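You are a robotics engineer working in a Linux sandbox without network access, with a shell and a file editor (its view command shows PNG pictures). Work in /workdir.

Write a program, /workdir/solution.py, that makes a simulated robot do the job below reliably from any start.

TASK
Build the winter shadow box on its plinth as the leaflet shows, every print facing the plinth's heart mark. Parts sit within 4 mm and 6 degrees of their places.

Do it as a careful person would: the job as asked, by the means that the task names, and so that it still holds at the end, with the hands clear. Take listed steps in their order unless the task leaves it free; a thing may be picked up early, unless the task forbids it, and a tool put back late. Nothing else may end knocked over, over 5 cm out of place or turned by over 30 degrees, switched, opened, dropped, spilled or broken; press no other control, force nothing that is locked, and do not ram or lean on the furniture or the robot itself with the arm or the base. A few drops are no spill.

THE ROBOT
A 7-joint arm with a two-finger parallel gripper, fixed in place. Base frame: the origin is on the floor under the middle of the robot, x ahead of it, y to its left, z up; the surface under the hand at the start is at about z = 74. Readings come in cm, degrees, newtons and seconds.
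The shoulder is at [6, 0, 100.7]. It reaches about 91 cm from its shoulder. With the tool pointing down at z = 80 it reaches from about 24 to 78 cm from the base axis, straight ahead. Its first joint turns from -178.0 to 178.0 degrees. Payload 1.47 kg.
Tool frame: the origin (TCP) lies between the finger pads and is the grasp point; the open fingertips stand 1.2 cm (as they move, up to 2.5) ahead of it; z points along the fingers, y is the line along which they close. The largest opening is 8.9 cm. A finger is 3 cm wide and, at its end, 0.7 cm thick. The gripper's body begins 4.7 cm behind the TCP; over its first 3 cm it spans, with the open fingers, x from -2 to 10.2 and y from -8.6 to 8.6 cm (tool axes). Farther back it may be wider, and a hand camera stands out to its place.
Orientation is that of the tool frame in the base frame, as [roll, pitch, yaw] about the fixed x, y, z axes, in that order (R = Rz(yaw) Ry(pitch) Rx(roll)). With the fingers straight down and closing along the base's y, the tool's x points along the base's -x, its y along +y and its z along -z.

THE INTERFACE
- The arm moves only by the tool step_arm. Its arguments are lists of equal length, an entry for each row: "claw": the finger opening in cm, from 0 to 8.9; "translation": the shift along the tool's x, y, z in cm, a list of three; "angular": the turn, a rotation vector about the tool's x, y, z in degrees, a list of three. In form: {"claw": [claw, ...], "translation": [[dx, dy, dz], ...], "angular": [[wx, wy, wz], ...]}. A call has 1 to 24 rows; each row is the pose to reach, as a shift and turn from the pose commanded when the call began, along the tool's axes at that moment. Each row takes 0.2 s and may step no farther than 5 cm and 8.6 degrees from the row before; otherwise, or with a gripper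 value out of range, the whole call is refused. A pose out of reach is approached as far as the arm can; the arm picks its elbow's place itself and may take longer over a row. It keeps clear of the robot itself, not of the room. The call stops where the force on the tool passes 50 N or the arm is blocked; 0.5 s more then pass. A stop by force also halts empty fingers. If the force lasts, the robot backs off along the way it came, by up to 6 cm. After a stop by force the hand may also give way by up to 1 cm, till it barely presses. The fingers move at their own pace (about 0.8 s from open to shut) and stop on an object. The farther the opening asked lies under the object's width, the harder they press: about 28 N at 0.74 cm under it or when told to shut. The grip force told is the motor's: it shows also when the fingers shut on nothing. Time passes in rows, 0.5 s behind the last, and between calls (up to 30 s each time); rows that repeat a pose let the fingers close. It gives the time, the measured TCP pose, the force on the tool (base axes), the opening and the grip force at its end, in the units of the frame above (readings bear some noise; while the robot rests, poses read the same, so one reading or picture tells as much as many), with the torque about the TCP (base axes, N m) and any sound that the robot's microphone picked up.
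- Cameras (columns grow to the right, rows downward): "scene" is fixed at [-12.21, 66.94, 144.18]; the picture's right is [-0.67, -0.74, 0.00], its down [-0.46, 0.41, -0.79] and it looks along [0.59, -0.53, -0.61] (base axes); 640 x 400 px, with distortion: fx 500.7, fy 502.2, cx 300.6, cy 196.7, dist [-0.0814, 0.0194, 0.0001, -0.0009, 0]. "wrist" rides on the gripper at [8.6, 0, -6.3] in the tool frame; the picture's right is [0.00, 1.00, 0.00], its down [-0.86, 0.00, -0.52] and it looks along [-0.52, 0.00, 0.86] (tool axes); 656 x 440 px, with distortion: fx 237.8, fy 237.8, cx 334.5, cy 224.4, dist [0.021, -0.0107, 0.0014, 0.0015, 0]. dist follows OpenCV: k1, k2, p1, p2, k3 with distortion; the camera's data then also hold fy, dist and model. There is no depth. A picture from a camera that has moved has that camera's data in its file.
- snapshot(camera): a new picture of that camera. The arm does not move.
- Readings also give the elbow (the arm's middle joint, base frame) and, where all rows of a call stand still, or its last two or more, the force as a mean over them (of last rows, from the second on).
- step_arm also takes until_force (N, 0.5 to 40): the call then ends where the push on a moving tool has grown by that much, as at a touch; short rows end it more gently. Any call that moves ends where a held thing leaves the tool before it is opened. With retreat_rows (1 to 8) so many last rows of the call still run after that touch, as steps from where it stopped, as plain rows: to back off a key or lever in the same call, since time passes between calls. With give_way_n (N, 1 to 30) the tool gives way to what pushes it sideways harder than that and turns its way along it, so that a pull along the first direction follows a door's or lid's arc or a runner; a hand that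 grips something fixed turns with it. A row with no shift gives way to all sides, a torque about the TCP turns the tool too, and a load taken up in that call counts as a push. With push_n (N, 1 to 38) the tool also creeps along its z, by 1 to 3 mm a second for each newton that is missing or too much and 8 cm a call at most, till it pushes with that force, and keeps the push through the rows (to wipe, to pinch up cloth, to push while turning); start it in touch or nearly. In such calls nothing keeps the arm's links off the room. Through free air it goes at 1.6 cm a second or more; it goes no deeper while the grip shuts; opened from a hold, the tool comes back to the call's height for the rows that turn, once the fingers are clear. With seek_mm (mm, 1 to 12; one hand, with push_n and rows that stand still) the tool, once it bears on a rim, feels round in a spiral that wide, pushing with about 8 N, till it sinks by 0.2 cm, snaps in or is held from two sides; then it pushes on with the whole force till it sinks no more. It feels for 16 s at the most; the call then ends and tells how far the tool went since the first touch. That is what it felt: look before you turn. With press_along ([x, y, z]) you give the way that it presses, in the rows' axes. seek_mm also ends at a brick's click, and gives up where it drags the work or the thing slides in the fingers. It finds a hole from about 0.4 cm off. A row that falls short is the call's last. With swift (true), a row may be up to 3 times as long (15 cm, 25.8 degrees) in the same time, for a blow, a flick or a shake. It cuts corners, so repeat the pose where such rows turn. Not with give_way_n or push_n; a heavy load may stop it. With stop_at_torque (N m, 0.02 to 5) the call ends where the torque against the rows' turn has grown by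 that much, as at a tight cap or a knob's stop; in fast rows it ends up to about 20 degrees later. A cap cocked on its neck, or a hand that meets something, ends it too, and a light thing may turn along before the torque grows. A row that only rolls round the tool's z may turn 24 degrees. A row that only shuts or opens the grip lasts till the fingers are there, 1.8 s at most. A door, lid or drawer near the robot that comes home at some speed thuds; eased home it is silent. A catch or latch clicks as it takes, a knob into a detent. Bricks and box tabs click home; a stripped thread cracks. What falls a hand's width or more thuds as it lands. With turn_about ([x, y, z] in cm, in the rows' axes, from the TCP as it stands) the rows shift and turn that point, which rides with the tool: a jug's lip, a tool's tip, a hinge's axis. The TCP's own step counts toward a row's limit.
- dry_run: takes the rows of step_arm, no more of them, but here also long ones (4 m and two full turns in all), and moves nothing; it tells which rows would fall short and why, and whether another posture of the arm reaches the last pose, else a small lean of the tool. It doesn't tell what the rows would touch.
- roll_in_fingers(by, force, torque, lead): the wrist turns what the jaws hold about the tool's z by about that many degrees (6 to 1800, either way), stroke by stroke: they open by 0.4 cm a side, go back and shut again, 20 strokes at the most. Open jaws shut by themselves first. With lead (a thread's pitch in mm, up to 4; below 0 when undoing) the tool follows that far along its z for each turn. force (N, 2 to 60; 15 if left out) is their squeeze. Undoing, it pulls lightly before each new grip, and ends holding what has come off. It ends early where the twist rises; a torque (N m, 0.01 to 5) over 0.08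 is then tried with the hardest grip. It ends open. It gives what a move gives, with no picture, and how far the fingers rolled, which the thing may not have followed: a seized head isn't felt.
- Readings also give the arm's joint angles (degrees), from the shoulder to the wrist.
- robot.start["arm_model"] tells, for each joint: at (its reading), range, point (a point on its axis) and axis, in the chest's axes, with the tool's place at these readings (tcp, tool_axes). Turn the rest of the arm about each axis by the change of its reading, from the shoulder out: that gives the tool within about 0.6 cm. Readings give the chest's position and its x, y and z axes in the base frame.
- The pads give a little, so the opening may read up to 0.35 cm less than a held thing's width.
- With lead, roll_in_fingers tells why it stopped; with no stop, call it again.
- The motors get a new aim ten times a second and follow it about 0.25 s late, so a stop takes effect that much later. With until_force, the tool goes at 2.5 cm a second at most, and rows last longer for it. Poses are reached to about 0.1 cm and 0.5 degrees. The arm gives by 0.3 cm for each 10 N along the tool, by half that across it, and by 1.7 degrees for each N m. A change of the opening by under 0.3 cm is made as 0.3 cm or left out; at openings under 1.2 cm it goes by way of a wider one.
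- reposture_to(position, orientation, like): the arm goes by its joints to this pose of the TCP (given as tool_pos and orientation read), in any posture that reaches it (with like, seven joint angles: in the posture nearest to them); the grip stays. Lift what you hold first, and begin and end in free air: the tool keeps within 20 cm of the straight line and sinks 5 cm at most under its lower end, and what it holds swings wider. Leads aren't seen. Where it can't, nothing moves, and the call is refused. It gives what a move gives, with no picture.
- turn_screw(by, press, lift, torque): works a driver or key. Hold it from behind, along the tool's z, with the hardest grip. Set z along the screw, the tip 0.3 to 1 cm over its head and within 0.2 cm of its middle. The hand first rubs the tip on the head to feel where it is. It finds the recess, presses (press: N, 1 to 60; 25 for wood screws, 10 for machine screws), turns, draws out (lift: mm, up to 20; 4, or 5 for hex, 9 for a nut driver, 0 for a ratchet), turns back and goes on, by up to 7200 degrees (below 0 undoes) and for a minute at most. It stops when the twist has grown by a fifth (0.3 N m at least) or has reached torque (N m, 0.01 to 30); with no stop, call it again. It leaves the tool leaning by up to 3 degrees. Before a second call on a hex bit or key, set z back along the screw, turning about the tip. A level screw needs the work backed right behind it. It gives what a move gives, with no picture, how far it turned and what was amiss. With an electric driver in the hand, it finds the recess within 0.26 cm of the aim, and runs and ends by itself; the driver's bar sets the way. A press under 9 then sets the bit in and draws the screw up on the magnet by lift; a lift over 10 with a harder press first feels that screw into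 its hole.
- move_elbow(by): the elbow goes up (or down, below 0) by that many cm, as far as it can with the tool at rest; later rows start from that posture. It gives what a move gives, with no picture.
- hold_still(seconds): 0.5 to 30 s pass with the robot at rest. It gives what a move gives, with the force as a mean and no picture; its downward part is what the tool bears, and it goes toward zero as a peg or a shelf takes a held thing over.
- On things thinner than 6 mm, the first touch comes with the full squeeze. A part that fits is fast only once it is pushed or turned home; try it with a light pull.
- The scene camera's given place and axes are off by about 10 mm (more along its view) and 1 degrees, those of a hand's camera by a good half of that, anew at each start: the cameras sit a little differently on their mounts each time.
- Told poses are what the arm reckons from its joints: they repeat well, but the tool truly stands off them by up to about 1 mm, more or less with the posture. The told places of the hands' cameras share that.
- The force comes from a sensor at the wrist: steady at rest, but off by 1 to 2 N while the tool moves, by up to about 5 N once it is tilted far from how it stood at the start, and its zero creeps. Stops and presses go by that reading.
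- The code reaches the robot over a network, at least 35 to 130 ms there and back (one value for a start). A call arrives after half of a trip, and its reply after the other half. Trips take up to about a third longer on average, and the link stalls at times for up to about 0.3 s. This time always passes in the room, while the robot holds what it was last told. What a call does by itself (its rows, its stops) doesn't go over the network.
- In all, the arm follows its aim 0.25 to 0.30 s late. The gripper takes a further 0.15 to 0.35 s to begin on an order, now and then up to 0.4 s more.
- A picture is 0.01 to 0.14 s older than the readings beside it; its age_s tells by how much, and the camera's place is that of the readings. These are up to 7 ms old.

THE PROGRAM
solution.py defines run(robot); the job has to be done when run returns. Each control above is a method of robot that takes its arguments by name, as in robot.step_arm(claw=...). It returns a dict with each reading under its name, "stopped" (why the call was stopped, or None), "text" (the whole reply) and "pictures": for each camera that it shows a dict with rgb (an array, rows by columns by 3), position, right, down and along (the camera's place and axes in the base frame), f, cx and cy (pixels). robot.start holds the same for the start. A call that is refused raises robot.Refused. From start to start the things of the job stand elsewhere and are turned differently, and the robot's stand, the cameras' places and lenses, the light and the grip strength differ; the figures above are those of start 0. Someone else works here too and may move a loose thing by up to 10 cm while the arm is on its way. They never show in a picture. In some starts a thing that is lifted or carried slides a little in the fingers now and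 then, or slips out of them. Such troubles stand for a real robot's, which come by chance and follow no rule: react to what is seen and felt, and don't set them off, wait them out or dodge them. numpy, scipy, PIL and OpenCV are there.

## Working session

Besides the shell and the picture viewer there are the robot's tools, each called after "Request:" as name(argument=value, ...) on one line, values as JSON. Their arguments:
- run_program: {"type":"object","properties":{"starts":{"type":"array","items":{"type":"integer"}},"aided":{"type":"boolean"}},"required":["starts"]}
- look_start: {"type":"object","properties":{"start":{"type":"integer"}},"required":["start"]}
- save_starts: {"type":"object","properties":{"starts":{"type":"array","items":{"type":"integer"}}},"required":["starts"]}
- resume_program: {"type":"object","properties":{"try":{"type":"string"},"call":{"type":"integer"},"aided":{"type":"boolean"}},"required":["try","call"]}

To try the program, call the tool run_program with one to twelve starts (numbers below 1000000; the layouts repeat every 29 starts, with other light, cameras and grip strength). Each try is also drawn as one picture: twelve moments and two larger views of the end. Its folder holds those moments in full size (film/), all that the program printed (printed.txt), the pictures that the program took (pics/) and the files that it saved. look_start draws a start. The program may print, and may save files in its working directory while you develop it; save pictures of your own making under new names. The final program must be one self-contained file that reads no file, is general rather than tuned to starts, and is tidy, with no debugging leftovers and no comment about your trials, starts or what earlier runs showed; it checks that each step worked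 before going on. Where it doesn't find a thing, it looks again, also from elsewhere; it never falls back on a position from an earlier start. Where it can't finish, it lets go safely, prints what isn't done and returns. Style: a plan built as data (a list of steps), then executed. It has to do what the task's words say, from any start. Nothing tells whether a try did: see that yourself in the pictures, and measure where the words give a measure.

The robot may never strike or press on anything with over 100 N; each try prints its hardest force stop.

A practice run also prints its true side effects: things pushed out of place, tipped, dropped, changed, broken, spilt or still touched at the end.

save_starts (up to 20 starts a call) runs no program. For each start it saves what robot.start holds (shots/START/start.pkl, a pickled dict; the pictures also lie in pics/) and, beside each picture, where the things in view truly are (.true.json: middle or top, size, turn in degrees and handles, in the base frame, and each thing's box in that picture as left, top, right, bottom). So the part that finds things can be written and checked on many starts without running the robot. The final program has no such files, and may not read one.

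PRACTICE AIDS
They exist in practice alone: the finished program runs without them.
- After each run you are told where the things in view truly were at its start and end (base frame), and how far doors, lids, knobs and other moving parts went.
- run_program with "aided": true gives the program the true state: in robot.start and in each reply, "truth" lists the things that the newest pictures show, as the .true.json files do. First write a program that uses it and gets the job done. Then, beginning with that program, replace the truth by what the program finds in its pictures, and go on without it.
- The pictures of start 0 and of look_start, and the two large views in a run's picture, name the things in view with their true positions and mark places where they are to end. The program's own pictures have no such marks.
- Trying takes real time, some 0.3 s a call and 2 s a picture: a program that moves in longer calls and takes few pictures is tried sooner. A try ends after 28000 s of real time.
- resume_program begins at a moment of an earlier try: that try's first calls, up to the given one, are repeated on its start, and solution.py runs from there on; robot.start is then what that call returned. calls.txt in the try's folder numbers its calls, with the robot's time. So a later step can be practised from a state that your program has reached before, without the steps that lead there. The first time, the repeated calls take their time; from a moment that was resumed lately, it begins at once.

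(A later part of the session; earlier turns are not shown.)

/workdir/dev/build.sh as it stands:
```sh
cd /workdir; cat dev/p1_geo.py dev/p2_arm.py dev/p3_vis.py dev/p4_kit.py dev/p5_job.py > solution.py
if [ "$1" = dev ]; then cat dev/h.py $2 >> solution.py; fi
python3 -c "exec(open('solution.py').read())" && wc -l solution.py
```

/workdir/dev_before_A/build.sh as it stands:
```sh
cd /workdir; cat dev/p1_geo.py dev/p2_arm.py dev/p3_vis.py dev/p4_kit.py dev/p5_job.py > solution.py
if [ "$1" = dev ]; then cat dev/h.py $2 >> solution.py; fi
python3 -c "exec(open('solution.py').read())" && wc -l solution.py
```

```bash
cd /workdir && sed -n 1,310p dev/p5_job.py
```

```text
# ---------------------------------------------------------------- finding things

LOOKOUTS = ((40, 22), (50, 5), (45, 40), (40, -20))
# Tool places over the plinth, with yaw and pitch, from which it is measured together with the camera's mount.
PLINTH_VIEWS = ((0, 0, 15, -90, 0), (0, -5, 15, -90, 25), (7, 0, 15, -90, 0), (-6, 0, 15, -90, 0), (0, 0, 8, -90, 0),
                (0, -7, 14, -180, 0), (0, 7, 14, -180, 0), (0, 5, 15, -270, 25), (0, 0, 14, -270, 0),
                (0, 0, 8, -270, 0))
SURVEYS = (((-8, 18), (12, 14), (14, -2), (2, -12), (-8, 2)), ((-9, -16), (12, -20), (17, 6), (8, 30), (-6, 32)))
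CAMERA_AHEAD = 8.6
PANEL_VIEWS = ((-17, 2), (-14, 13), (0, 15), (14, 13), (17, 2))
SEARCH_PLACES = ((0, 2), (-7, 17), (10, 17), (14, 0), (12, -16), (-4, -14), (-14, 4), (-6, 30))
# Ways in which a panel may come to rest, as its lean and its roll in its own plane, and how likely they are.
FALLS = (([(0, roll) for roll in (-15, 0, 15)], 1.0),
         ([(0, side * roll) for roll in range(30, 136, 15) for side in (-1, 1)], 0.95),
         ([(lean, 0) for lean in (-90, -30, -15, 15, 30, 90)]
          + [(lean, roll) for lean in (-70, -48, 48, 70) for roll in range(0, 360, 45)], 0.9))
PLINTH_MARKS = np.vstack([slot_marks(frame, length) for frame, length in PLINTH_SLOTS])


def find_slots(picture, frame, span, turns, cell=0.2):
    """The pose within `span` of a frame at which the plinth's pattern of slots fits best, and how well."""
    half = round(9 / cell)
    cells = np.arange(-span - 9, span + 9.01, cell)
    grey = picture.sample(picture.project(apply(frame, grid(cells, cells)))) @ np.array(WARM, np.float32)
    filled = cv2.morphologyEx(grey, cv2.MORPH_CLOSE, np.ones((7, 7)))
    grooves = cv2.GaussianBlur((filled - grey) / (filled + 30), (0, 0), 1.2)
    found = []
    for way in turns:
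        pattern = np.zeros((2 * half + 1,) * 2, np.float32)
        for slot, length in PLINTH_SLOTS:
            ends = apply(turn('z', way) @ slot, [(0, -length / 2, 0), (0, length / 2, 0)])[:, 1::-1] / cell + half
            cv2.line(pattern, *(ends * 16).round().astype(int).tolist(), 1, 1, cv2.LINE_8, 4)
        scores = cv2.matchTemplate(grooves, cv2.GaussianBlur(pattern, (0, 0), 1.5), cv2.TM_CCOEFF_NORMED)
        row, column = np.unravel_index(scores.argmax(), scores.shape)
        found.append((frame @ shift(row * cell - span, column * cell - span) @ turn('z', way), scores.max()))
    return best_of(found)


def measure_plinth(pictures, kit):
    """The plinth's pose and the share of its marks that agree; corrects the mount of the pictures."""
    corners = corners_of((-5, -5, 0), (5, 5, 0))[::2]
    seen = []
    for picture in pictures:
        frame, _ = fit([picture], find_slots(picture, kit, 2.4, (-2, 0, 2))[0], PLINTH_MARKS, (1, 1, 1, 1, 1, 3))
        seen.append(picture.project(apply(frame, corners)))

    def misses(change):
        points = apply(kit @ twist(change), corners)
        pixels = [picture.project(points, picture.told @ twist(change[6:])) for picture in pictures]
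        return np.r_[(np.array(pixels) - seen).ravel(), change / (3, 3, 3, 0.01, 0.01, 5, 1, 1, 1, 1, 1, 1)]

    change = least_squares(misses, np.zeros(12), loss='soft_l1').x
    for picture in pictures:
        picture.mount = twist(change[6:])
    return fit(pictures, kit @ twist(change), PLINTH_MARKS, (1, 1, 1, 0.01, 0.01, 2), (4,), np.ones(6))


def pose_of(loose, pictures, place):
    """The pose of a loose part that lies near a place, and how well the pictures agree."""
    for _ in range(2):
        frames = [shift(*place) @ attitude for attitude in loose.attitudes]
        frame, _ = best_of((frame, agreement(pictures, frame, loose.shape)) for frame in frames)
        frame, score = match(pictures, frame, loose.shape, loose.doubt)
        place = frame[:3, 3]
    end_for_end = match(pictures, frame @ turn('x', 180), loose.shape, loose.doubt) if tilt(frame) > 45 else (frame, 0)
    return best_of([(frame, score), end_for_end])


def sightings(loose, pictures, kit, taken):
    """Rough poses at which the pictures may show a loose part, the likeliest first; none within the boxes `taken`."""
    spots = [spot for level in loose.levels
             for spot in blobs(pictures, kit @ shift(z=level), WHITE, *loose.blob, (-19, 27), (-38, 34))
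             if gaps(spot[0][None], taken)[0] > 0.5]
    found = []
    for place, _ in sorted(spots, key=lambda spot: -spot[1])[:6]:
        aside = [np.linalg.norm(picture.project(place) - picture.middle) for picture in pictures]
        found.append(pose_of(loose, [pictures[index] for index in np.argsort(aside)[:3]], place))
        if found[-1][1] > 0.3:
            break
    return [frame for frame, score in sorted(found, key=lambda item: -item[1]) if score > 0.15]


def panel_near(panel, pictures, corner, extent, yaw, boxes):
    """The pose at which a panel lies within some extent, among other things, and how sure that is."""
    shape = panel.shape()

    def credit(frame):
        """Less for a pose within something else, or sunk as only a slot allows, or in mid air."""
        points = apply(frame, shape[0].points)
        within = gaps(frame[None, :3, 3], boxes[len(FIXTURES):])[0] < 0.2
        sunk, floats = gaps(points + (0, 0, 0.5), boxes).min() == 0, gaps(points, boxes).min() > 0.7
        return 0.3 if within or floats else 0.8 if sunk else 1.0

    found = [(corner, 0.0)]
    for falls, likely in FALLS:
        attitudes = [turn('z', yaw + way) @ turn('y', lean) @ turn('x', roll)
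                     for way in range(-84, 90, 12) for lean, roll in falls]
        for rough in [rough for rough in sweep(pictures, corner, extent, shape, attitudes) if credit(rough) > 0.5][:3]:
            frame, score = match(pictures, rough, shape, (0.5, 0.5, 0.5, 8, 8, 8))
            found.append((frame @ inverse(panel.middle), score * likely * credit(frame)))
    return best_of(found)


def squared(light):
    """The tea light's pose with x in the plane of its lean; if it leans but little it stands upright."""
    axis = light[:3, 2]
    lean = tilt(light) if tilt(light) > 12 else 0
    return shift(*light[:3, 3]) @ turn('z', math.degrees(math.atan2(axis[1], axis[0])) if lean else 0) @ turn('y', lean)


# ---------------------------------------------------------------- the work

STRAY_OPENING, LIGHT_OPENING, LID_OPENING = 1.6, 5.3, 4.0


@dataclass
class Load:
    """What the hand holds."""
    part: object
    hold: np.ndarray            # the tool's pose in the part's frame
    way: list                   # the part's poses since it was taken
    least_width: float          # if the fingers read less, it is gone


class Builder:
    """Knows where the parts are and carries out the steps."""

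    def __init__(self, robot):
        self.arm = Arm(robot)
        self.kit = self.handle = self.load = None
        self.places = {}

    # ---- moving about

    def obstacles(self, without=None):
        boxes = [(self.kit, low, high) for low, high in FIXTURES]
        boxes += [(frame, *part.bounds) for part, frame in self.places.items() if part is not without]
        # The leaflet leans back somewhere beyond the board and what lies there.
        foot = max([17.0] + [apply(inverse(self.kit), frame[:3, 3])[0] for frame in self.places.values()]) + 3
        return boxes + [(self.kit @ shift(foot, 0, TABLE_TOP) @ turn('y', 27), (0, -40, 0), (9, 40, 40))]

    @property
    def level(self):
        """Height at which the empty hand passes over all parts."""
        tops = [apply(frame, corners_of(*part.bounds))[:, 2].max() for part, frame in self.places.items()]
        return max([self.kit[2, 3] + 9] + tops) + 7

    def room(self, tools, opening, part):
        """How much of its margins the hand keeps at the worst of some poses, when it is after a part."""
        points, margins = hand_points(opening)
        boxes = self.obstacles(part)
        return min((gaps(apply(tool, points), boxes) / margins).min() for tool in tools)

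    def choose(self, options, opening, part):
        """Of options (how awkward, the choice, its tool poses) the easiest that has room and is in reach."""
        rooms = [self.room(tools, opening, part) for _, _, tools in options]
        costs = [awkward + 40 * max(0, 1.3 - room) for (awkward, _, _), room in zip(options, rooms)]
        for index in np.argsort(costs):
            _, choice, tools = options[index]
            if rooms[index] > 0.4 and self.arm.reaches(tools[0], self.level):
                return choice
        raise Trouble(f'the hand has no room for the {part.name}')

    def centre(self):
        """Takes the hand over the plinth, with the elbow straight up."""
        self.arm.travel(at_height(self.kit @ facing(-90), self.level + 2), self.level)
        self.arm.straighten(self.arm.aim)

    def view(self, x, y, above=0.0):
        """A picture with the camera over a place of the kit's frame, or as near to it as the arm comes."""
        tool = self.kit @ shift(min(x, 17), y - CAMERA_AHEAD) @ facing(-90)
        tool[:2, 3] *= max(1, 27 / np.linalg.norm(tool[:2, 3]))
        with suppress(Trouble):
            self.arm.travel(at_height(tool, self.level + above), self.level)
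        return self.arm.look()

    # ---- looking

    def find_plinth(self):
        arm = self.arm
        for x, y in LOOKOUTS:
            arm.straighten(shift(x, y, PLINTH_HEIGHT + 27) @ facing(-90))
            kit, score = find_slots(arm.look(), shift(x, y, PLINTH_HEIGHT), 35, range(0, 360, 4))
            if score < 0.35:
                continue
            pictures = []
            for *place, yaw, pitch in PLINTH_VIEWS:
                arm.travel(kit @ shift(*place) @ facing(yaw) @ turn('y', pitch), kit[2, 3] + 14)
                pictures.append(arm.look())
            kit, share = measure_plinth(pictures, kit)
            if share > 0.7:
                board = apply(kit, grid(np.arange(9, 17.0), np.arange(-8, 8.0), BOARD_TOP))
                colours = [picture.sample(pixels)[picture.holds(pixels)]
                           for picture in pictures for pixels in [picture.project(board)]]
                self.kit, arm.mount, arm.board = kit, pictures[0].mount, np.median(np.vstack(colours), axis=0)
                self.places = {panel: self.station(panel) for panel in PANELS}
                return
        raise Trouble('the plinth was not found')

    def find(self, loose):
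        """Looks the board over for a loose part, then measures it from near by."""
        pictures = []
        for survey in SURVEYS:
            pictures += [self.view(x, y, 6) for x, y in survey]
            if loose is not LID:
                self.places.update((LID, frame) for frame in sightings(LID, pictures, self.kit, [])[:1])
            taken = [(frame, *part.bounds) for part, frame in self.places.items() if part is not loose]
            for rough in sightings(loose, pictures, self.kit, taken):
                x, y, _ = apply(inverse(self.kit), rough[:3, 3])
                near = [self.view(x + dx, y + dy) for dx, dy in ((-11, 3), (9, 3), (0, 13))]
                frame, score = pose_of(loose, near, rough[:3, 3])
                if score > 0.3:
                    self.places[loose] = frame
                    return frame
        raise Trouble(f'the {loose.name} was not found')

    def stands(self, panel, frame):
        """Whether a panel stands in a slot; looks from up to three sides."""
        middle = frame @ panel.middle
        for x, y in ((-9, 0), (-11, 6), (9, 0)):
            eye = apply(inverse(self.kit) @ frame, (x, y, 0))
            picture = self.view(eye[0], eye[1] + 6 * abs(frame[0, 0]))
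            seen, score = match([picture], middle, panel.shape(TAB), (0.1, 0.2, 0.5, 0, 1.5, 0))
            if score > 0.25 and seen[2, 3] - middle[2, 3] < 0.45:
                return True
        return False

    def left_over_seat(self, loose):
        """Whether a loose part left the hand over the place where it belongs."""
        return loose in self.places and math.dist(self.places[loose][:2, 3], (self.kit @ loose.seat)[:2, 3]) < 2

    def light_is_in(self):
        """Whether the tea light stands in its well."""
        seat = self.places[TEA_LIGHT] = self.kit @ TEA_LIGHT.seat
        x, y, _ = TEA_LIGHT.seat[:3, 3]
        pictures = [self.view(x + 3, y + dy) for dy in (12, 1)]
        seen, score = pose_of(replace(TEA_LIGHT, shape=(LIGHT_TOP, FLAME)), pictures, seat[:3, 3])
        return score > 0.3 and tilt(seen) < 10 and math.dist(apply(seen, (0, 0, 1.35)), apply(seat, (0, 0, 1.35))) < 0.4

    def lid_is_on(self):
        """Whether the lid sits on the box; notes where the slots in its handle are."""
        seat = self.places[LID] = self.kit @ LID.seat
        pictures = [self.view(x, CAMERA_AHEAD) for x in (-6, 0)]
        seen, score = match(pictures, seat, LID.shape, (0.5, 0.5, 0.5, 3, 3, 3))
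        level = at_height(shift(*seen[:3, 3]) @ turn('z', heading(seen)), seat[2, 3] + HANDLE_TOP)
        self.handle, _ = fit(pictures[1:], level, HANDLE_MARKS, (0.3, 0.3, 0.02, 0.01, 0.01, 1))
        return score > 0.35 and tilt(seen) < 2 and alike(seen, seat, 0.4, 4)

    def locate(self, panel):
        """Looks for a panel round the place where it was last, then all over the board."""
        last = inverse(self.kit) @ self.places[panel] @ panel.middle
        boxes = self.obstacles(panel)
        extent = (18, 18, max(last[2, 3], panel.middle[2, 3]) + 1.5 - TABLE_TOP)

        def look_round(x, y):
            pictures = [self.view(x + dx, y + dy) for dx, dy in PANEL_VIEWS]
            return panel_near(panel, pictures, self.kit @ shift(x - 9, y - 9, TABLE_TOP), extent, heading(last), boxes)

        found = []
        for place in (last[:2, 3], *SEARCH_PLACES):
            frame, score = look_round(*place)
            seen_at = (inverse(self.kit) @ frame @ panel.middle)[:2, 3]
            if score > 0.18 and math.dist(seen_at, place) > 4:
                frame, score = look_round(*seen_at)
            found.append((frame, score * (1 if math.dist(seen_at, last[:2, 3]) < 12 else 0.75)))
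            if found[-1][1] > 0.3:
                break
        frame, score = best_of(found)
        if score < 0.2:
            raise Trouble(f'the {panel.name} was not found')
        self.places[panel] = frame
        return frame

    # ---- handling

    def station(self, panel):
        return self.kit @ shift(*panel.station, RACK_TOP - TAB)

    def take(self, part, frame, hold, opening, width):
        """Comes down on a part and grips it; `width` is what the fingers should then read."""
        arm, grasp, squeeze = self.arm, frame @ hold, max(0.0, width - 0.8)
        up = unit((0, 0, 1) - grasp[2, 1] * grasp[:3, 1])
        arm.travel(shift(*5.5 * up) @ grasp, self.level, claw=opening)
        if isinstance(part, Loose):
            seen, score = match([arm.look()], frame, part.shape, (0.6, 0.6, 0, 0, 0, 0))
            if score < 0.2 or np.linalg.norm(seen[:3, 3] - frame[:3, 3]) > 0.5:
                raise Trouble(f'the {part.name} has moved')
        if arm.touch(grasp, 4, 0.4) and arm.tool[2, 3] > grasp[2, 3] + 0.3:
            raise Trouble(f'the fingers met something on their way to the {part.name}')
        if not (width + squeeze) / 2 < arm.grip(squeeze) < 1.15 * width + 0.15:
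            raise Trouble(f'the fingers missed the {part.name}')
        self.load = Load(part, hold, [frame], (width + squeeze) / 2)
        self.carry(shift(*(TAB + 1.1) * up) @ frame, step=0.6)

    def holding(self):
        return self.load is not None and self.arm.width > self.load.least_width

    def check_hold(self):
        if not self.holding():
            raise Trouble(f'the {self.load.part.name} slipped out')

    def carry(self, *frames, step=3.0):
        """Takes the held part through some poses."""
        self.load.way += frames
        self.arm.move(*(frame @ self.load.hold for frame in frames), step=step)
        self.check_hold()

    def skim(self, *frames):
```

```bash
cd /workdir && sed -n 311,620p dev/p5_job.py; cat dev/h.py
```

```text
        """Feels the way through some poses with the held part. Where it has slid and catches on an edge,
        it is lifted over; returns by how much."""
        arm, lift = self.arm, 0.0
        for frame in frames:
            while arm.feel(raised(frame, lift) @ self.load.hold, 3.5, 0.3):
                self.check_hold()
                lift += 1.0
                if lift > 5:
                    raise Trouble(f'the {self.load.part.name} is caught on something')
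                self.carry(raised(arm.aim, 1.0) @ inverse(self.load.hold), step=0.3)
            self.load.way.append(raised(frame, lift))
        return lift

    def lift_to(self, frame):
        """Takes the held part to above a pose, no higher than is needed to pass over things."""
        part, hold = self.load.part, self.load.hold
        ends, boxes = (self.arm.aim, frame @ hold), self.obstacles(part)
        points = apply(inverse(hold), part.shape[0].points if part is TEA_LIGHT else box_points(*part.bounds))
        lowest = max(ends[0][2, 3], ends[1][2, 3] + 1.6)
        for height in lowest + np.arange(14):
            over = [at_height(tool, height) for tool in ends]
            tools = between(*over, 0.6, 4)
            swept = np.vstack([apply(raised(tool, -1.2), points) for tool in tools])
            needed = np.clip(0.9 * self.room(over, self.arm.width, part), 0.55, 1.2)
            if self.room(tools[::2], self.arm.width, part) > needed and gaps(swept, boxes).min() > 0.3:
                break
        self.carry(over[0] @ inverse(hold), step=1.5)
        (self.carry if part is LID else self.skim)(over[1] @ inverse(hold))

    def height_over(self, frame):
        return self.arm.tool[2, 3] - (frame @ self.load.hold)[2, 3]

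    def set_down(self, frame):
        """Lowers the held part until it stands at about a pose; notes how far it has slid in the fingers."""
        if not self.arm.touch(raised(frame, -1.0) @ self.load.hold) or not self.holding():
            raise Trouble(f'the {self.load.part.name} met nothing where it was to be set down')
        self.load.hold = inverse(frame) @ raised(frame @ self.load.hold, self.height_over(frame))
        self.load.way = [frame, raised(frame, 0.7)]

    def lower_in(self, seat, depth, across, sunk=0.55):
        """Lowers the held part into an opening of some depth; until it has sunk, feels round for the way in."""
        arm, hold = self.arm, self.load.hold
        self.carry(raised(seat, depth + 0.35), step=0.3)
        arm.feel(raised(seat, -0.3) @ hold, 3, 0.15)
        for radius in (0.12, 0.22, 0.35, 0.5, None):
            height = self.height_over(seat)
            self.check_hold()
            if height < depth - sunk:
                return
            if radius is None:
                raise Trouble(f'the {self.load.part.name} does not go in')
            spiral = [shift(min(across, radius, 0.05 * k) * math.cos(k * math.pi / 4),
                            min(radius, 0.07 * k) * math.sin(k * math.pi / 4)) for k in range(1, 17)] + [shift()] * 2
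            arm.follow([raised(seat, height) @ offset @ hold for offset in spiral],
                       push_n=4, press_along=(-(seat @ hold)[2, :3]).tolist(), until_force=12)

    def regrip(self, frame, hold):
        """Lets a panel that stands settle between loose fingers, and takes it anew."""
        self.arm.grip(0.8)
        self.arm.move(frame @ hold, step=0.15)
        self.arm.grip(0)
        self.load.hold = hold

    def stand(self, frame, hold):
        """Sets a panel down on its tab; takes it anew unless it sits in the fingers as it should."""
        self.set_down(frame)
        if not alike(self.load.hold, hold, 0.3, 3):
            # If it stands on a corner, a press brings its foot flat before the fingers loosen.
            self.arm.feel(raised(self.arm.aim, -1.2), 6, 0.08)
            self.regrip(frame, hold)
            self.carry(raised(frame, 0.4), step=0.3)
            self.set_down(frame)

    def release(self, frame):
        """Opens the fingers and lifts the hand clear."""
        arm, self.places[self.load.part], self.load = self.arm, frame, None
        arm.grip(arm.width + (0.9 if arm.width < 1 else 1.4))
        arm.move(raised(arm.aim, 4), step=1)
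        arm.move(at_height(arm.aim, max(self.level, arm.aim[2, 3])))

    def let_go(self):
        """After a trouble: puts back what the hand still holds and lifts the hand clear."""
        arm = self.arm
        if self.holding():
            way, hold = self.load.way, self.load.hold
            here = np.argmin([np.linalg.norm((frame @ hold - arm.tool)[:3, 3]) for frame in way[1:]]) + 1
            with suppress(Trouble):
                self.skim(raised(arm.aim, 1) @ inverse(hold), *way[here:0:-1])
                if isinstance(self.load.part, Panel):
                    self.lower_in(way[0], TAB, 0.2)
            arm.touch(raised(arm.aim, -16) if self.height_over(way[0]) > 0.5 else arm.aim)
            self.release(way[0])
        elif self.kit is not None:
            if self.load is not None:
                self.places[self.load.part], self.load = arm.tool @ inverse(self.load.hold), None
            arm.grip(min(8.9, max(arm.claw, arm.width + 0.6)))
            arm.move(at_height(arm.aim, max(self.level, arm.aim[2, 3])), step=1.5)

    # ---- the steps

    def bring_from_rack(self, panel, rim):
        """Takes a panel out of the rack and along its route, to stand at `rim`."""
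        station = self.station(panel)
        # Where the rack is far off, the tool leans in the panel's plane.
        for lean in range(0, 41, 4):
            hold = panel.hold(lean)
            if max(stretch(station @ hold), stretch(at_height(station @ hold, self.level))) < FULL_STRETCH:
                break
        self.take(panel, station, raised(hold, panel.shallower), panel.opening, THICKNESS)
        aside = station @ shift(-0.8, 0, TAB)
        if self.skim(raised(aside, 1.1)) or panel.shallower:
            self.stand(aside, hold)
            self.carry(raised(aside, 1.1), step=0.6)
        route = [self.kit @ shift(x, y, z) @ turn('z', way) @ turn('y', panel.tipped) for x, y, z, way in panel.route]
        self.skim(*route)
        if panel.on_lid:
            self.carry(*(self.kit @ shift(*point) for point in CLIMB))
        self.skim(raised(rim, 0.7))
        self.stand(rim, hold)

    def bring_back(self, panel, frame, rim):
        """Takes a panel up where it came to rest, to stand at `rim`."""
        options = []
        for lean, side, higher, shallower in product(range(-70, 71, 10), (0, 180), (0, 1, 2), (0, 0.5, 1)):
            hold = raised(panel.hold(lean, side), higher) @ shift(z=-shallower)
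            awkward = math.hypot(tilt(frame @ hold), 1.3 * lean) + 6 * higher + 30 * shallower + side / 18
            if tilt(frame @ hold) < 70 and (frame @ hold)[2, 2] < 0:
                options.append((awkward, (hold, panel.hold(0, side)), [frame @ hold, rim @ hold]))
        hold, upright = self.choose(options, STRAY_OPENING, panel)
        self.take(panel, frame, hold, STRAY_OPENING, THICKNESS)
        self.lift_to(rim)
        self.stand(rim, upright)

    def insert_panel(self, panel):
        station = self.station(panel)
        seat = (self.handle if panel.on_lid else self.kit) @ panel.slot_frame @ shift(z=-TAB)
        rim, tipped = seat @ shift(panel.beside, 0, TAB), seat @ turn('y', panel.tipped)
        self.centre()
        frame = self.places[panel]
        if not (alike(frame, station, 0.01, 1) and self.stands(panel, station)):
            frame = self.locate(panel)
        if alike(frame @ panel.middle, seat @ panel.middle, 0.45, 6):
            self.places[panel] = seat
            return
        if alike(frame @ panel.middle, station @ panel.middle, 0.45, 6):
            self.bring_from_rack(panel, rim)
        else:
            self.bring_back(panel, frame, rim)
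        self.carry(raised(rim, 0.35), step=0.3)
        self.lower_in(tipped, TAB, 0.2, sunk=0.4 if panel.tipped else 0.55)
        if panel.tipped:
            # It comes upright between loose fingers, so that it can find its way between the walls.
            self.carry(raised(seat @ turn('y', 0.6 * panel.tipped), self.height_over(tipped)), step=0.1)
            self.regrip(seat, self.load.hold)
        self.release(seat)
        if not self.stands(panel, seat):
            raise Trouble(f'the {panel.name} does not stand in its slot')

    def light_hold(self, light):
        """A hold on the tea light as it lies: along its axis if possible, else with the camera on the flame's side."""
        options = []
        for way, pitch, higher in product(range(0, 360, 12), (0, 15, -15, 30, -30), (0, 0.8)):
            attitude = turn('y', -tilt(light)) @ turn('z', way) @ turn('y', pitch)
            angle = math.degrees(math.acos(np.clip(attitude[2, 2], -1, 1)))
            past = max(0.65, 1.05 - angle / 40)
            hold = shift(z=0.45 + higher) @ attitude @ shift(z=tip_lead(2 * LIGHT_RADIUS) - past) @ facing(-180)
            askew = math.degrees(math.asin(min(1, abs(hold[2, 1]))))
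            awkward = angle + 2 * askew + 0.6 * abs(pitch) + 40 * (angle > 45 and hold[2, 0] < 0) + 60 * higher
            if askew < (36 if higher else 26) and (angle < 45 or not higher):
                options.append((awkward + 0.01 * abs(wrist_yaw(light @ hold) + 150), hold, [light @ hold]))
        return self.choose(options, LIGHT_OPENING, TEA_LIGHT)

    def resting_place(self, light, hold):
        """A pose on the board in which the tea light comes to stand, with room to take it from straight above."""
        spots = apply(self.kit, grid(np.arange(-9.5, 14, 2.5), np.arange(-25, 11, 2.5), BOARD_TOP + 1.5)).reshape(-1, 3)
        spots = [spot for spot in spots[gaps(spots, self.obstacles(TEA_LIGHT)[2:]) > 3.2]
                 if any(self.room([shift(*spot) @ shift(z=1.6) @ facing(yaw)], LIGHT_OPENING, TEA_LIGHT) > 1.3
                        for yaw in (-90, -180, -270))]
        options = []
        for lean in {min(lean, tilt(light)) for lean in (0, 15, 28, 90)}:
            height = LIGHT_FOOT * math.cos(math.radians(lean)) + LIGHT_RADIUS * math.sin(math.radians(lean))
            for spot in spots:
                for way in (90, 270) if lean > 45 else range(0, 360, 30):
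                    rest = shift(*spot) @ shift(z=height - 1.5) @ turn('z', way) @ turn('y', lean)
                    tools = [rest @ hold]
                    if lean > 45:
                        # If it can't be stood up from this hold, it is laid where the best hold can be had.
                        tools.append(rest @ turn('y', -60) @ shift(z=2) @ facing(-180))
                    awkward = math.hypot(tilt(tools[0]), 2 * lean) + 0.2 * np.linalg.norm(spot - light[:3, 3])
                    options.append((awkward, rest, tools))
        return self.choose(options, LIGHT_OPENING, TEA_LIGHT)

    def insert_light(self):
        self.centre()
        if self.left_over_seat(TEA_LIGHT) and self.light_is_in():
            return
        for _ in range(6):
            light = self.places[TEA_LIGHT] = squared(self.find(TEA_LIGHT))
            hold = self.light_hold(light)
            ready = tilt(light) < 1 and tilt(hold) < 1
            if ready:
                rest = self.kit @ TEA_LIGHT.seat @ turn('z', -180 - wrist_yaw(self.kit @ hold))
            else:
                rest = self.resting_place(light, hold)
            self.take(TEA_LIGHT, light, hold, LIGHT_OPENING, 2 * LIGHT_RADIUS)
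            if ready:
                break
            self.lift_to(rest)
            self.set_down(rest)
            self.release(rest)
            self.centre()
        else:
            raise Trouble('the tea light does not come to stand')
        rim = shift(y=-4.2, z=WELL_DEPTH) @ rest
        self.lift_to(rim)
        self.set_down(rim)
        self.carry(raised(rim, 0.35), step=0.3)
        self.lower_in(rest, WELL_DEPTH, 0.5, sunk=0.3)
        self.release(rest)
        if not self.light_is_in():
            raise Trouble('the tea light does not stand in its well')

    def put_lid_on(self):
        arm, seat = self.arm, self.kit @ LID.seat
        self.centre()
        if self.left_over_seat(LID) and self.lid_is_on():
            return
        lid = self.find(LID)
        holds = [shift(z=0.15 + abs(pitch) / 40) @ turn('z', way) @ turn('x', pitch)
                 @ shift(z=tip_lead(HANDLE_WIDTH)) @ facing(-90) for pitch in (0, 15, -15) for way in (0, 180)]
        options = [(tilt(hold) + 0.01 * abs(wrist_yaw(lid @ hold) + 130), hold, [lid @ hold]) for hold in holds]
        hold = self.choose(options, LID_OPENING, LID)
        self.take(LID, lid, hold, LID_OPENING, HANDLE_WIDTH)
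        seat = seat @ turn('z', 180 * (hold[1, 0] < 0))
        self.lift_to(raised(seat, 1.4))
        # The lid may sit a little askew in the fingers: see how, and go by that.
        seen, score = match([arm.look()], arm.tool @ inverse(hold), LID.shape, (0.7, 0.7, 0.7, 4, 4, 3))
        if score < 0.35:
            raise Trouble('the lid is not seen in the hand')
        self.load.hold = inverse(seen) @ arm.tool
        self.carry(raised(seat, 3), step=1)
        self.lower_in(seat, SKIRT, 0.5)
        self.release(seat)
        if not self.lid_is_on():
            raise Trouble('the lid does not sit on the box')

    def withdraw(self):
        self.arm.travel(at_height(self.kit @ shift(-6) @ facing(-90), self.level + 5), self.level, claw=6)


# ---------------------------------------------------------------- the plan

ATTEMPTS = 6
Step = namedtuple('Step', 'title action arguments', defaults=((),))


def panel_step(panel):
    return Step(f'set the {panel.name} in its slot', Builder.insert_panel, (panel,))


PLAN = [
    Step('find the plinth', Builder.find_plinth),
    panel_step(SNOWMAN),
    panel_step(FIR_TREE),
    panel_step(VILLAGE),
    panel_step(HILLS),
    Step('set the tea light in its well', Builder.insert_light),
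    panel_step(SKY),
    panel_step(LEFT_WALL),
    panel_step(RIGHT_WALL),
    panel_step(FRAME),
    Step('put the lid on', Builder.put_lid_on),
    panel_step(ROUND),
    panel_step(HEART),
    Step('take the hand away', Builder.withdraw),
]


def carry_out(builder, step, robot):
    """Tries a step until it has worked; false if it never does."""
    for _ in range(ATTEMPTS):
        try:
            step.action(builder, *step.arguments)
            return True
        except (Trouble, robot.Refused) as trouble:
            print(f'{step.title}: {trouble}')
            with suppress(Trouble, robot.Refused):
                builder.let_go()
    return False


def run(robot):
    builder = Builder(robot)
    for number, step in enumerate(PLAN):
        if not carry_out(builder, step, robot):
            print('Not done:', '; '.join(left.title for left in PLAN[number:]))
            return
    print('The shadow box is built.')


# ================= DEV HARNESS
import pickle,time as _t
np.set_printoptions(precision=2,suppress=True,linewidth=220)
_run=run
def run(robot):
    out=open('out.txt','w');LOG=[];S={'truth':{},'t':0,'b':None,'n':0}
    def say(*a): print(f"[{S['n']}]",*a,file=out,flush=True)
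    def kit(p): return apply(inverse(S['b'].kit),p) if S['b'] and S['b'].kit is not None else np.array(p)
    class Proxy:
        start=robot.start;Refused=robot.Refused
        def __getattr__(self,name):
            def call(**k):
                r=getattr(robot,name)(**k);S['n']+=1
                if name=='snapshot':
                    d=r['pictures']['wrist' if 'wrist' in r['pictures'] else 'scene'];d=dict(d,rgb=cv2.imencode('.jpg',d['rgb'][...,::-1],[1,97,cv2.IMWRITE_JPEG_SAMPLING_FACTOR,cv2.IMWRITE_JPEG_SAMPLING_FACTOR_444])[1])
                    LOG.append((S['n'],d,r.get('truth'),S['b'].arm.tool));S['truth']=r.get('truth') or []
                if r.get('stopped') and not ('until_force' in k and 'left the tool' not in r['stopped']): say('STOP',name,r['stopped'],kit(r['tool_pos']),r['contact_force'],r['gripper_width'])
                if name!='snapshot' and name!='dry_run':
                    if np.linalg.norm(r['contact_force'])>9: say('FORCE',r['contact_force'],kit(r['tool_pos']))
                    for w in('leant','thud','crack','sound'):
                        if w in r['text']: say('TEXT',[l for l in r['text'].split('\n') if w in l])
                return r
            return call
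    def wrap(owner,name,show):
        f=owner[name] if isinstance(owner,dict) else getattr(owner,name)
        def g(*a,**k):
            try: r=f(*a,**k)
            except Trouble as e:
                if not hasattr(e,'s'): e.s=1;say('TROUBLE',name,e)
                raise
            show(r,*a);return r
        owner.__setitem__(name,g) if isinstance(owner,dict) else setattr(owner,name,g)
    def near(p):
        c=[t for t in S['truth'] if 'centre' in t and 'board' not in t['name'] and 'plinth' not in t['name']]
        if not c: return ''
        t=min(c,key=lambda t:np.linalg.norm(np.array(t['centre'])[:2]-p[:2])+.3*abs(t['centre'][2]-p[2]));return f"| {t['name']} {kit(t['centre'])} tilt {t['tilt']} yaw {t['yaw']}"
    G=globals()
    wrap(G,'match',lambda r,p,f,s,d:tuple(d) not in(LID.doubt,TEA_LIGHT.doubt,(.5,.5,.5,8,8,8)) and say('  match',untwist(inverse(f)@r[0]),round(r[1],2),near(r[0][:3,3])))
    wrap(G,'pose_of',lambda r,l,p,c:say('  pose',l.name,len(p),kit(r[0][:3,3]),round(tilt(r[0]),1),round(heading(r[0])),round(r[1],2),near(r[0][:3,3])))
    wrap(G,'panel_near',lambda r,p,*a:say('  NEAR',p.name,kit((r[0]@p.middle)[:3,3]),untwist(r[0])[3:].round(),round(r[1],2),near((r[0]@p.middle)[:3,3])))
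    wrap(Builder,'lift_to',lambda r,b,f:say('  lift_to',round(b.height_over(f),1)))
    wrap(G,'measure_plinth',lambda r,p,k:say('plinth',untwist(r[0]),round(r[1],2),untwist(p[0].mount)))
    wrap(G,'find_slots',lambda r,p,f,s,t:s>9 and say('slots',untwist(r[0]),r[1]))
    wrap(Builder,'__init__',lambda r,b,_:S.update(b=b))
    wrap(Builder,'take',lambda r,b,p,f,h,*a:say('took',p.name,b.arm.width,'yaw',round(wrist_yaw(f@h)),'pitch',round(tilt(f@h)),b.arm.reply['joint angles']))
    wrap(Builder,'set_down',lambda r,b,f:say('  set_down',kit(f[:3,3]),round(tilt(f)),'hold',b.load.hold[:3,3],'yaw',round(wrist_yaw(b.arm.tool)),'pitch',round(tilt(b.arm.tool))) or isinstance(b.load.part,Panel) and rel(b,'  inhand'))
    wrap(Builder,'lower_in',lambda r,b,f,*a:say('  lower_in',(b.arm.tool-f@b.load.hold)[:3,3],b.arm.force))
    wrap(Builder,'lid_is_on',lambda r,b:say('  handle',r,untwist(inverse(b.kit)@b.handle)))
    def inhand(b,tag):
        r=robot.snapshot(camera='wrist');S['n']+=1;T=r.get('truth')
        if not T or not b.load: return
        key=b.load.part.name.split()[-1];c=[t for t in T if key in t['name'] and 'centre' in t]
        if not c: return
        t=min(c,key=lambda t:np.linalg.norm(np.array(t['centre'])-b.arm.tool[:3,3]));p=apply(inverse(b.arm.tool),t['centre']);l=b.load
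        if hasattr(l,'p') and np.linalg.norm(p-l.p)>.25: say('SLIDE',tag,len(l.way),p-l.p,'tilt',t['tilt'],'dt',round(l.t-l.t0,1),round(b.arm.reply['time']-l.t0,1),b.arm.width)
        if not hasattr(l,'p'): l.t0=b.arm.reply['time']
        l.p,l.t=p,b.arm.reply['time']
    _carry=Builder.carry
    def carry(b,*f,**k):
        if WATCH and len(b.load.way)==1: inhand(b,'')
        _carry(b,*f,**k)
        if WATCH and k.get('step',3)>.5: inhand(b,'carry')
    WATCH=bool(robot.start.get('truth'))
    _skim=Builder.skim
    def skim(b,*f):
        S['skim']=1
        try: return _skim(b,*f)
        finally: S['skim']=0
    Builder.skim=skim
    wrap(Arm,'feel',lambda r,a,*_:r and S.get('skim') and say('BUMP',kit((a.tool@inverse(S['b'].load.hold))[:3,3]),a.force,a.width,a.reply['stopped']))
    def rel(b,tag):
        if not WATCH: return
        r=robot.snapshot(camera='wrist');S['n']+=1;c=[t for t in r.get('truth') or [] if b.load.part.name.split()[0].replace('left','side').replace('right','side') in t['name'] and 'centre' in t]
        if not c: return say(tag,'unseen')
        t=min(c,key=lambda t:np.linalg.norm(np.array(t['centre'])-b.arm.tool[:3,3]));lo,hi=b.load.part.bounds
        say(tag,apply(inverse(b.arm.tool@inverse(b.load.hold)),t['centre'])-(np.array(lo)+hi)/2,'tilt',t['tilt'])
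    wrap(Builder,'regrip',lambda r,b,f,h:say('  REGRIP',b.arm.width) or rel(b,'  inhand'))
    wrap(Builder,'carry',lambda *a:0);wrap(Builder,'choose',lambda *a:0);wrap(Builder,'find',lambda *a:0)
    wrap(Arm,'follow',lambda r,a,p:0)
    _co=carry_out
    def co(b,step,rb): say('==',step.title,b.arm.reply['time']);return _co(b,step,rb)
    G['carry_out']=co
    _lg=Builder.let_go
    def lg(b):
        if b.kit is not None:
            b.arm.look();say('let_go',b.holding(),kit(b.arm.tool[:3,3]),near(b.arm.tool[:3,3]))
        _lg(b)
    Builder.let_go=lg
    if 'hook' in G: hook(say,S,robot)
    try: _run(Proxy())
    finally:
        b=S['b'];pickle.dump(dict(log=LOG,K=b.kit,mount=b.arm.mount,board=b.arm.board),open('log.pkl','wb'))
```

```bash
cd /workdir && bash dev/build.sh dev && python3 -c "print([(s,s%29) for s in (253,254,255,256,257,259,260,276,279,266,281,287)])"; ls runs | tail -5
```

```text
1352 solution.py
[(253, 21), (254, 22), (255, 23), (256, 24), (257, 25), (259, 27), (260, 28), (276, 15), (279, 18), (266, 5), (281, 20), (287, 26)]
031_start250
032_start195
032_start197
033_start195
033_start197
```

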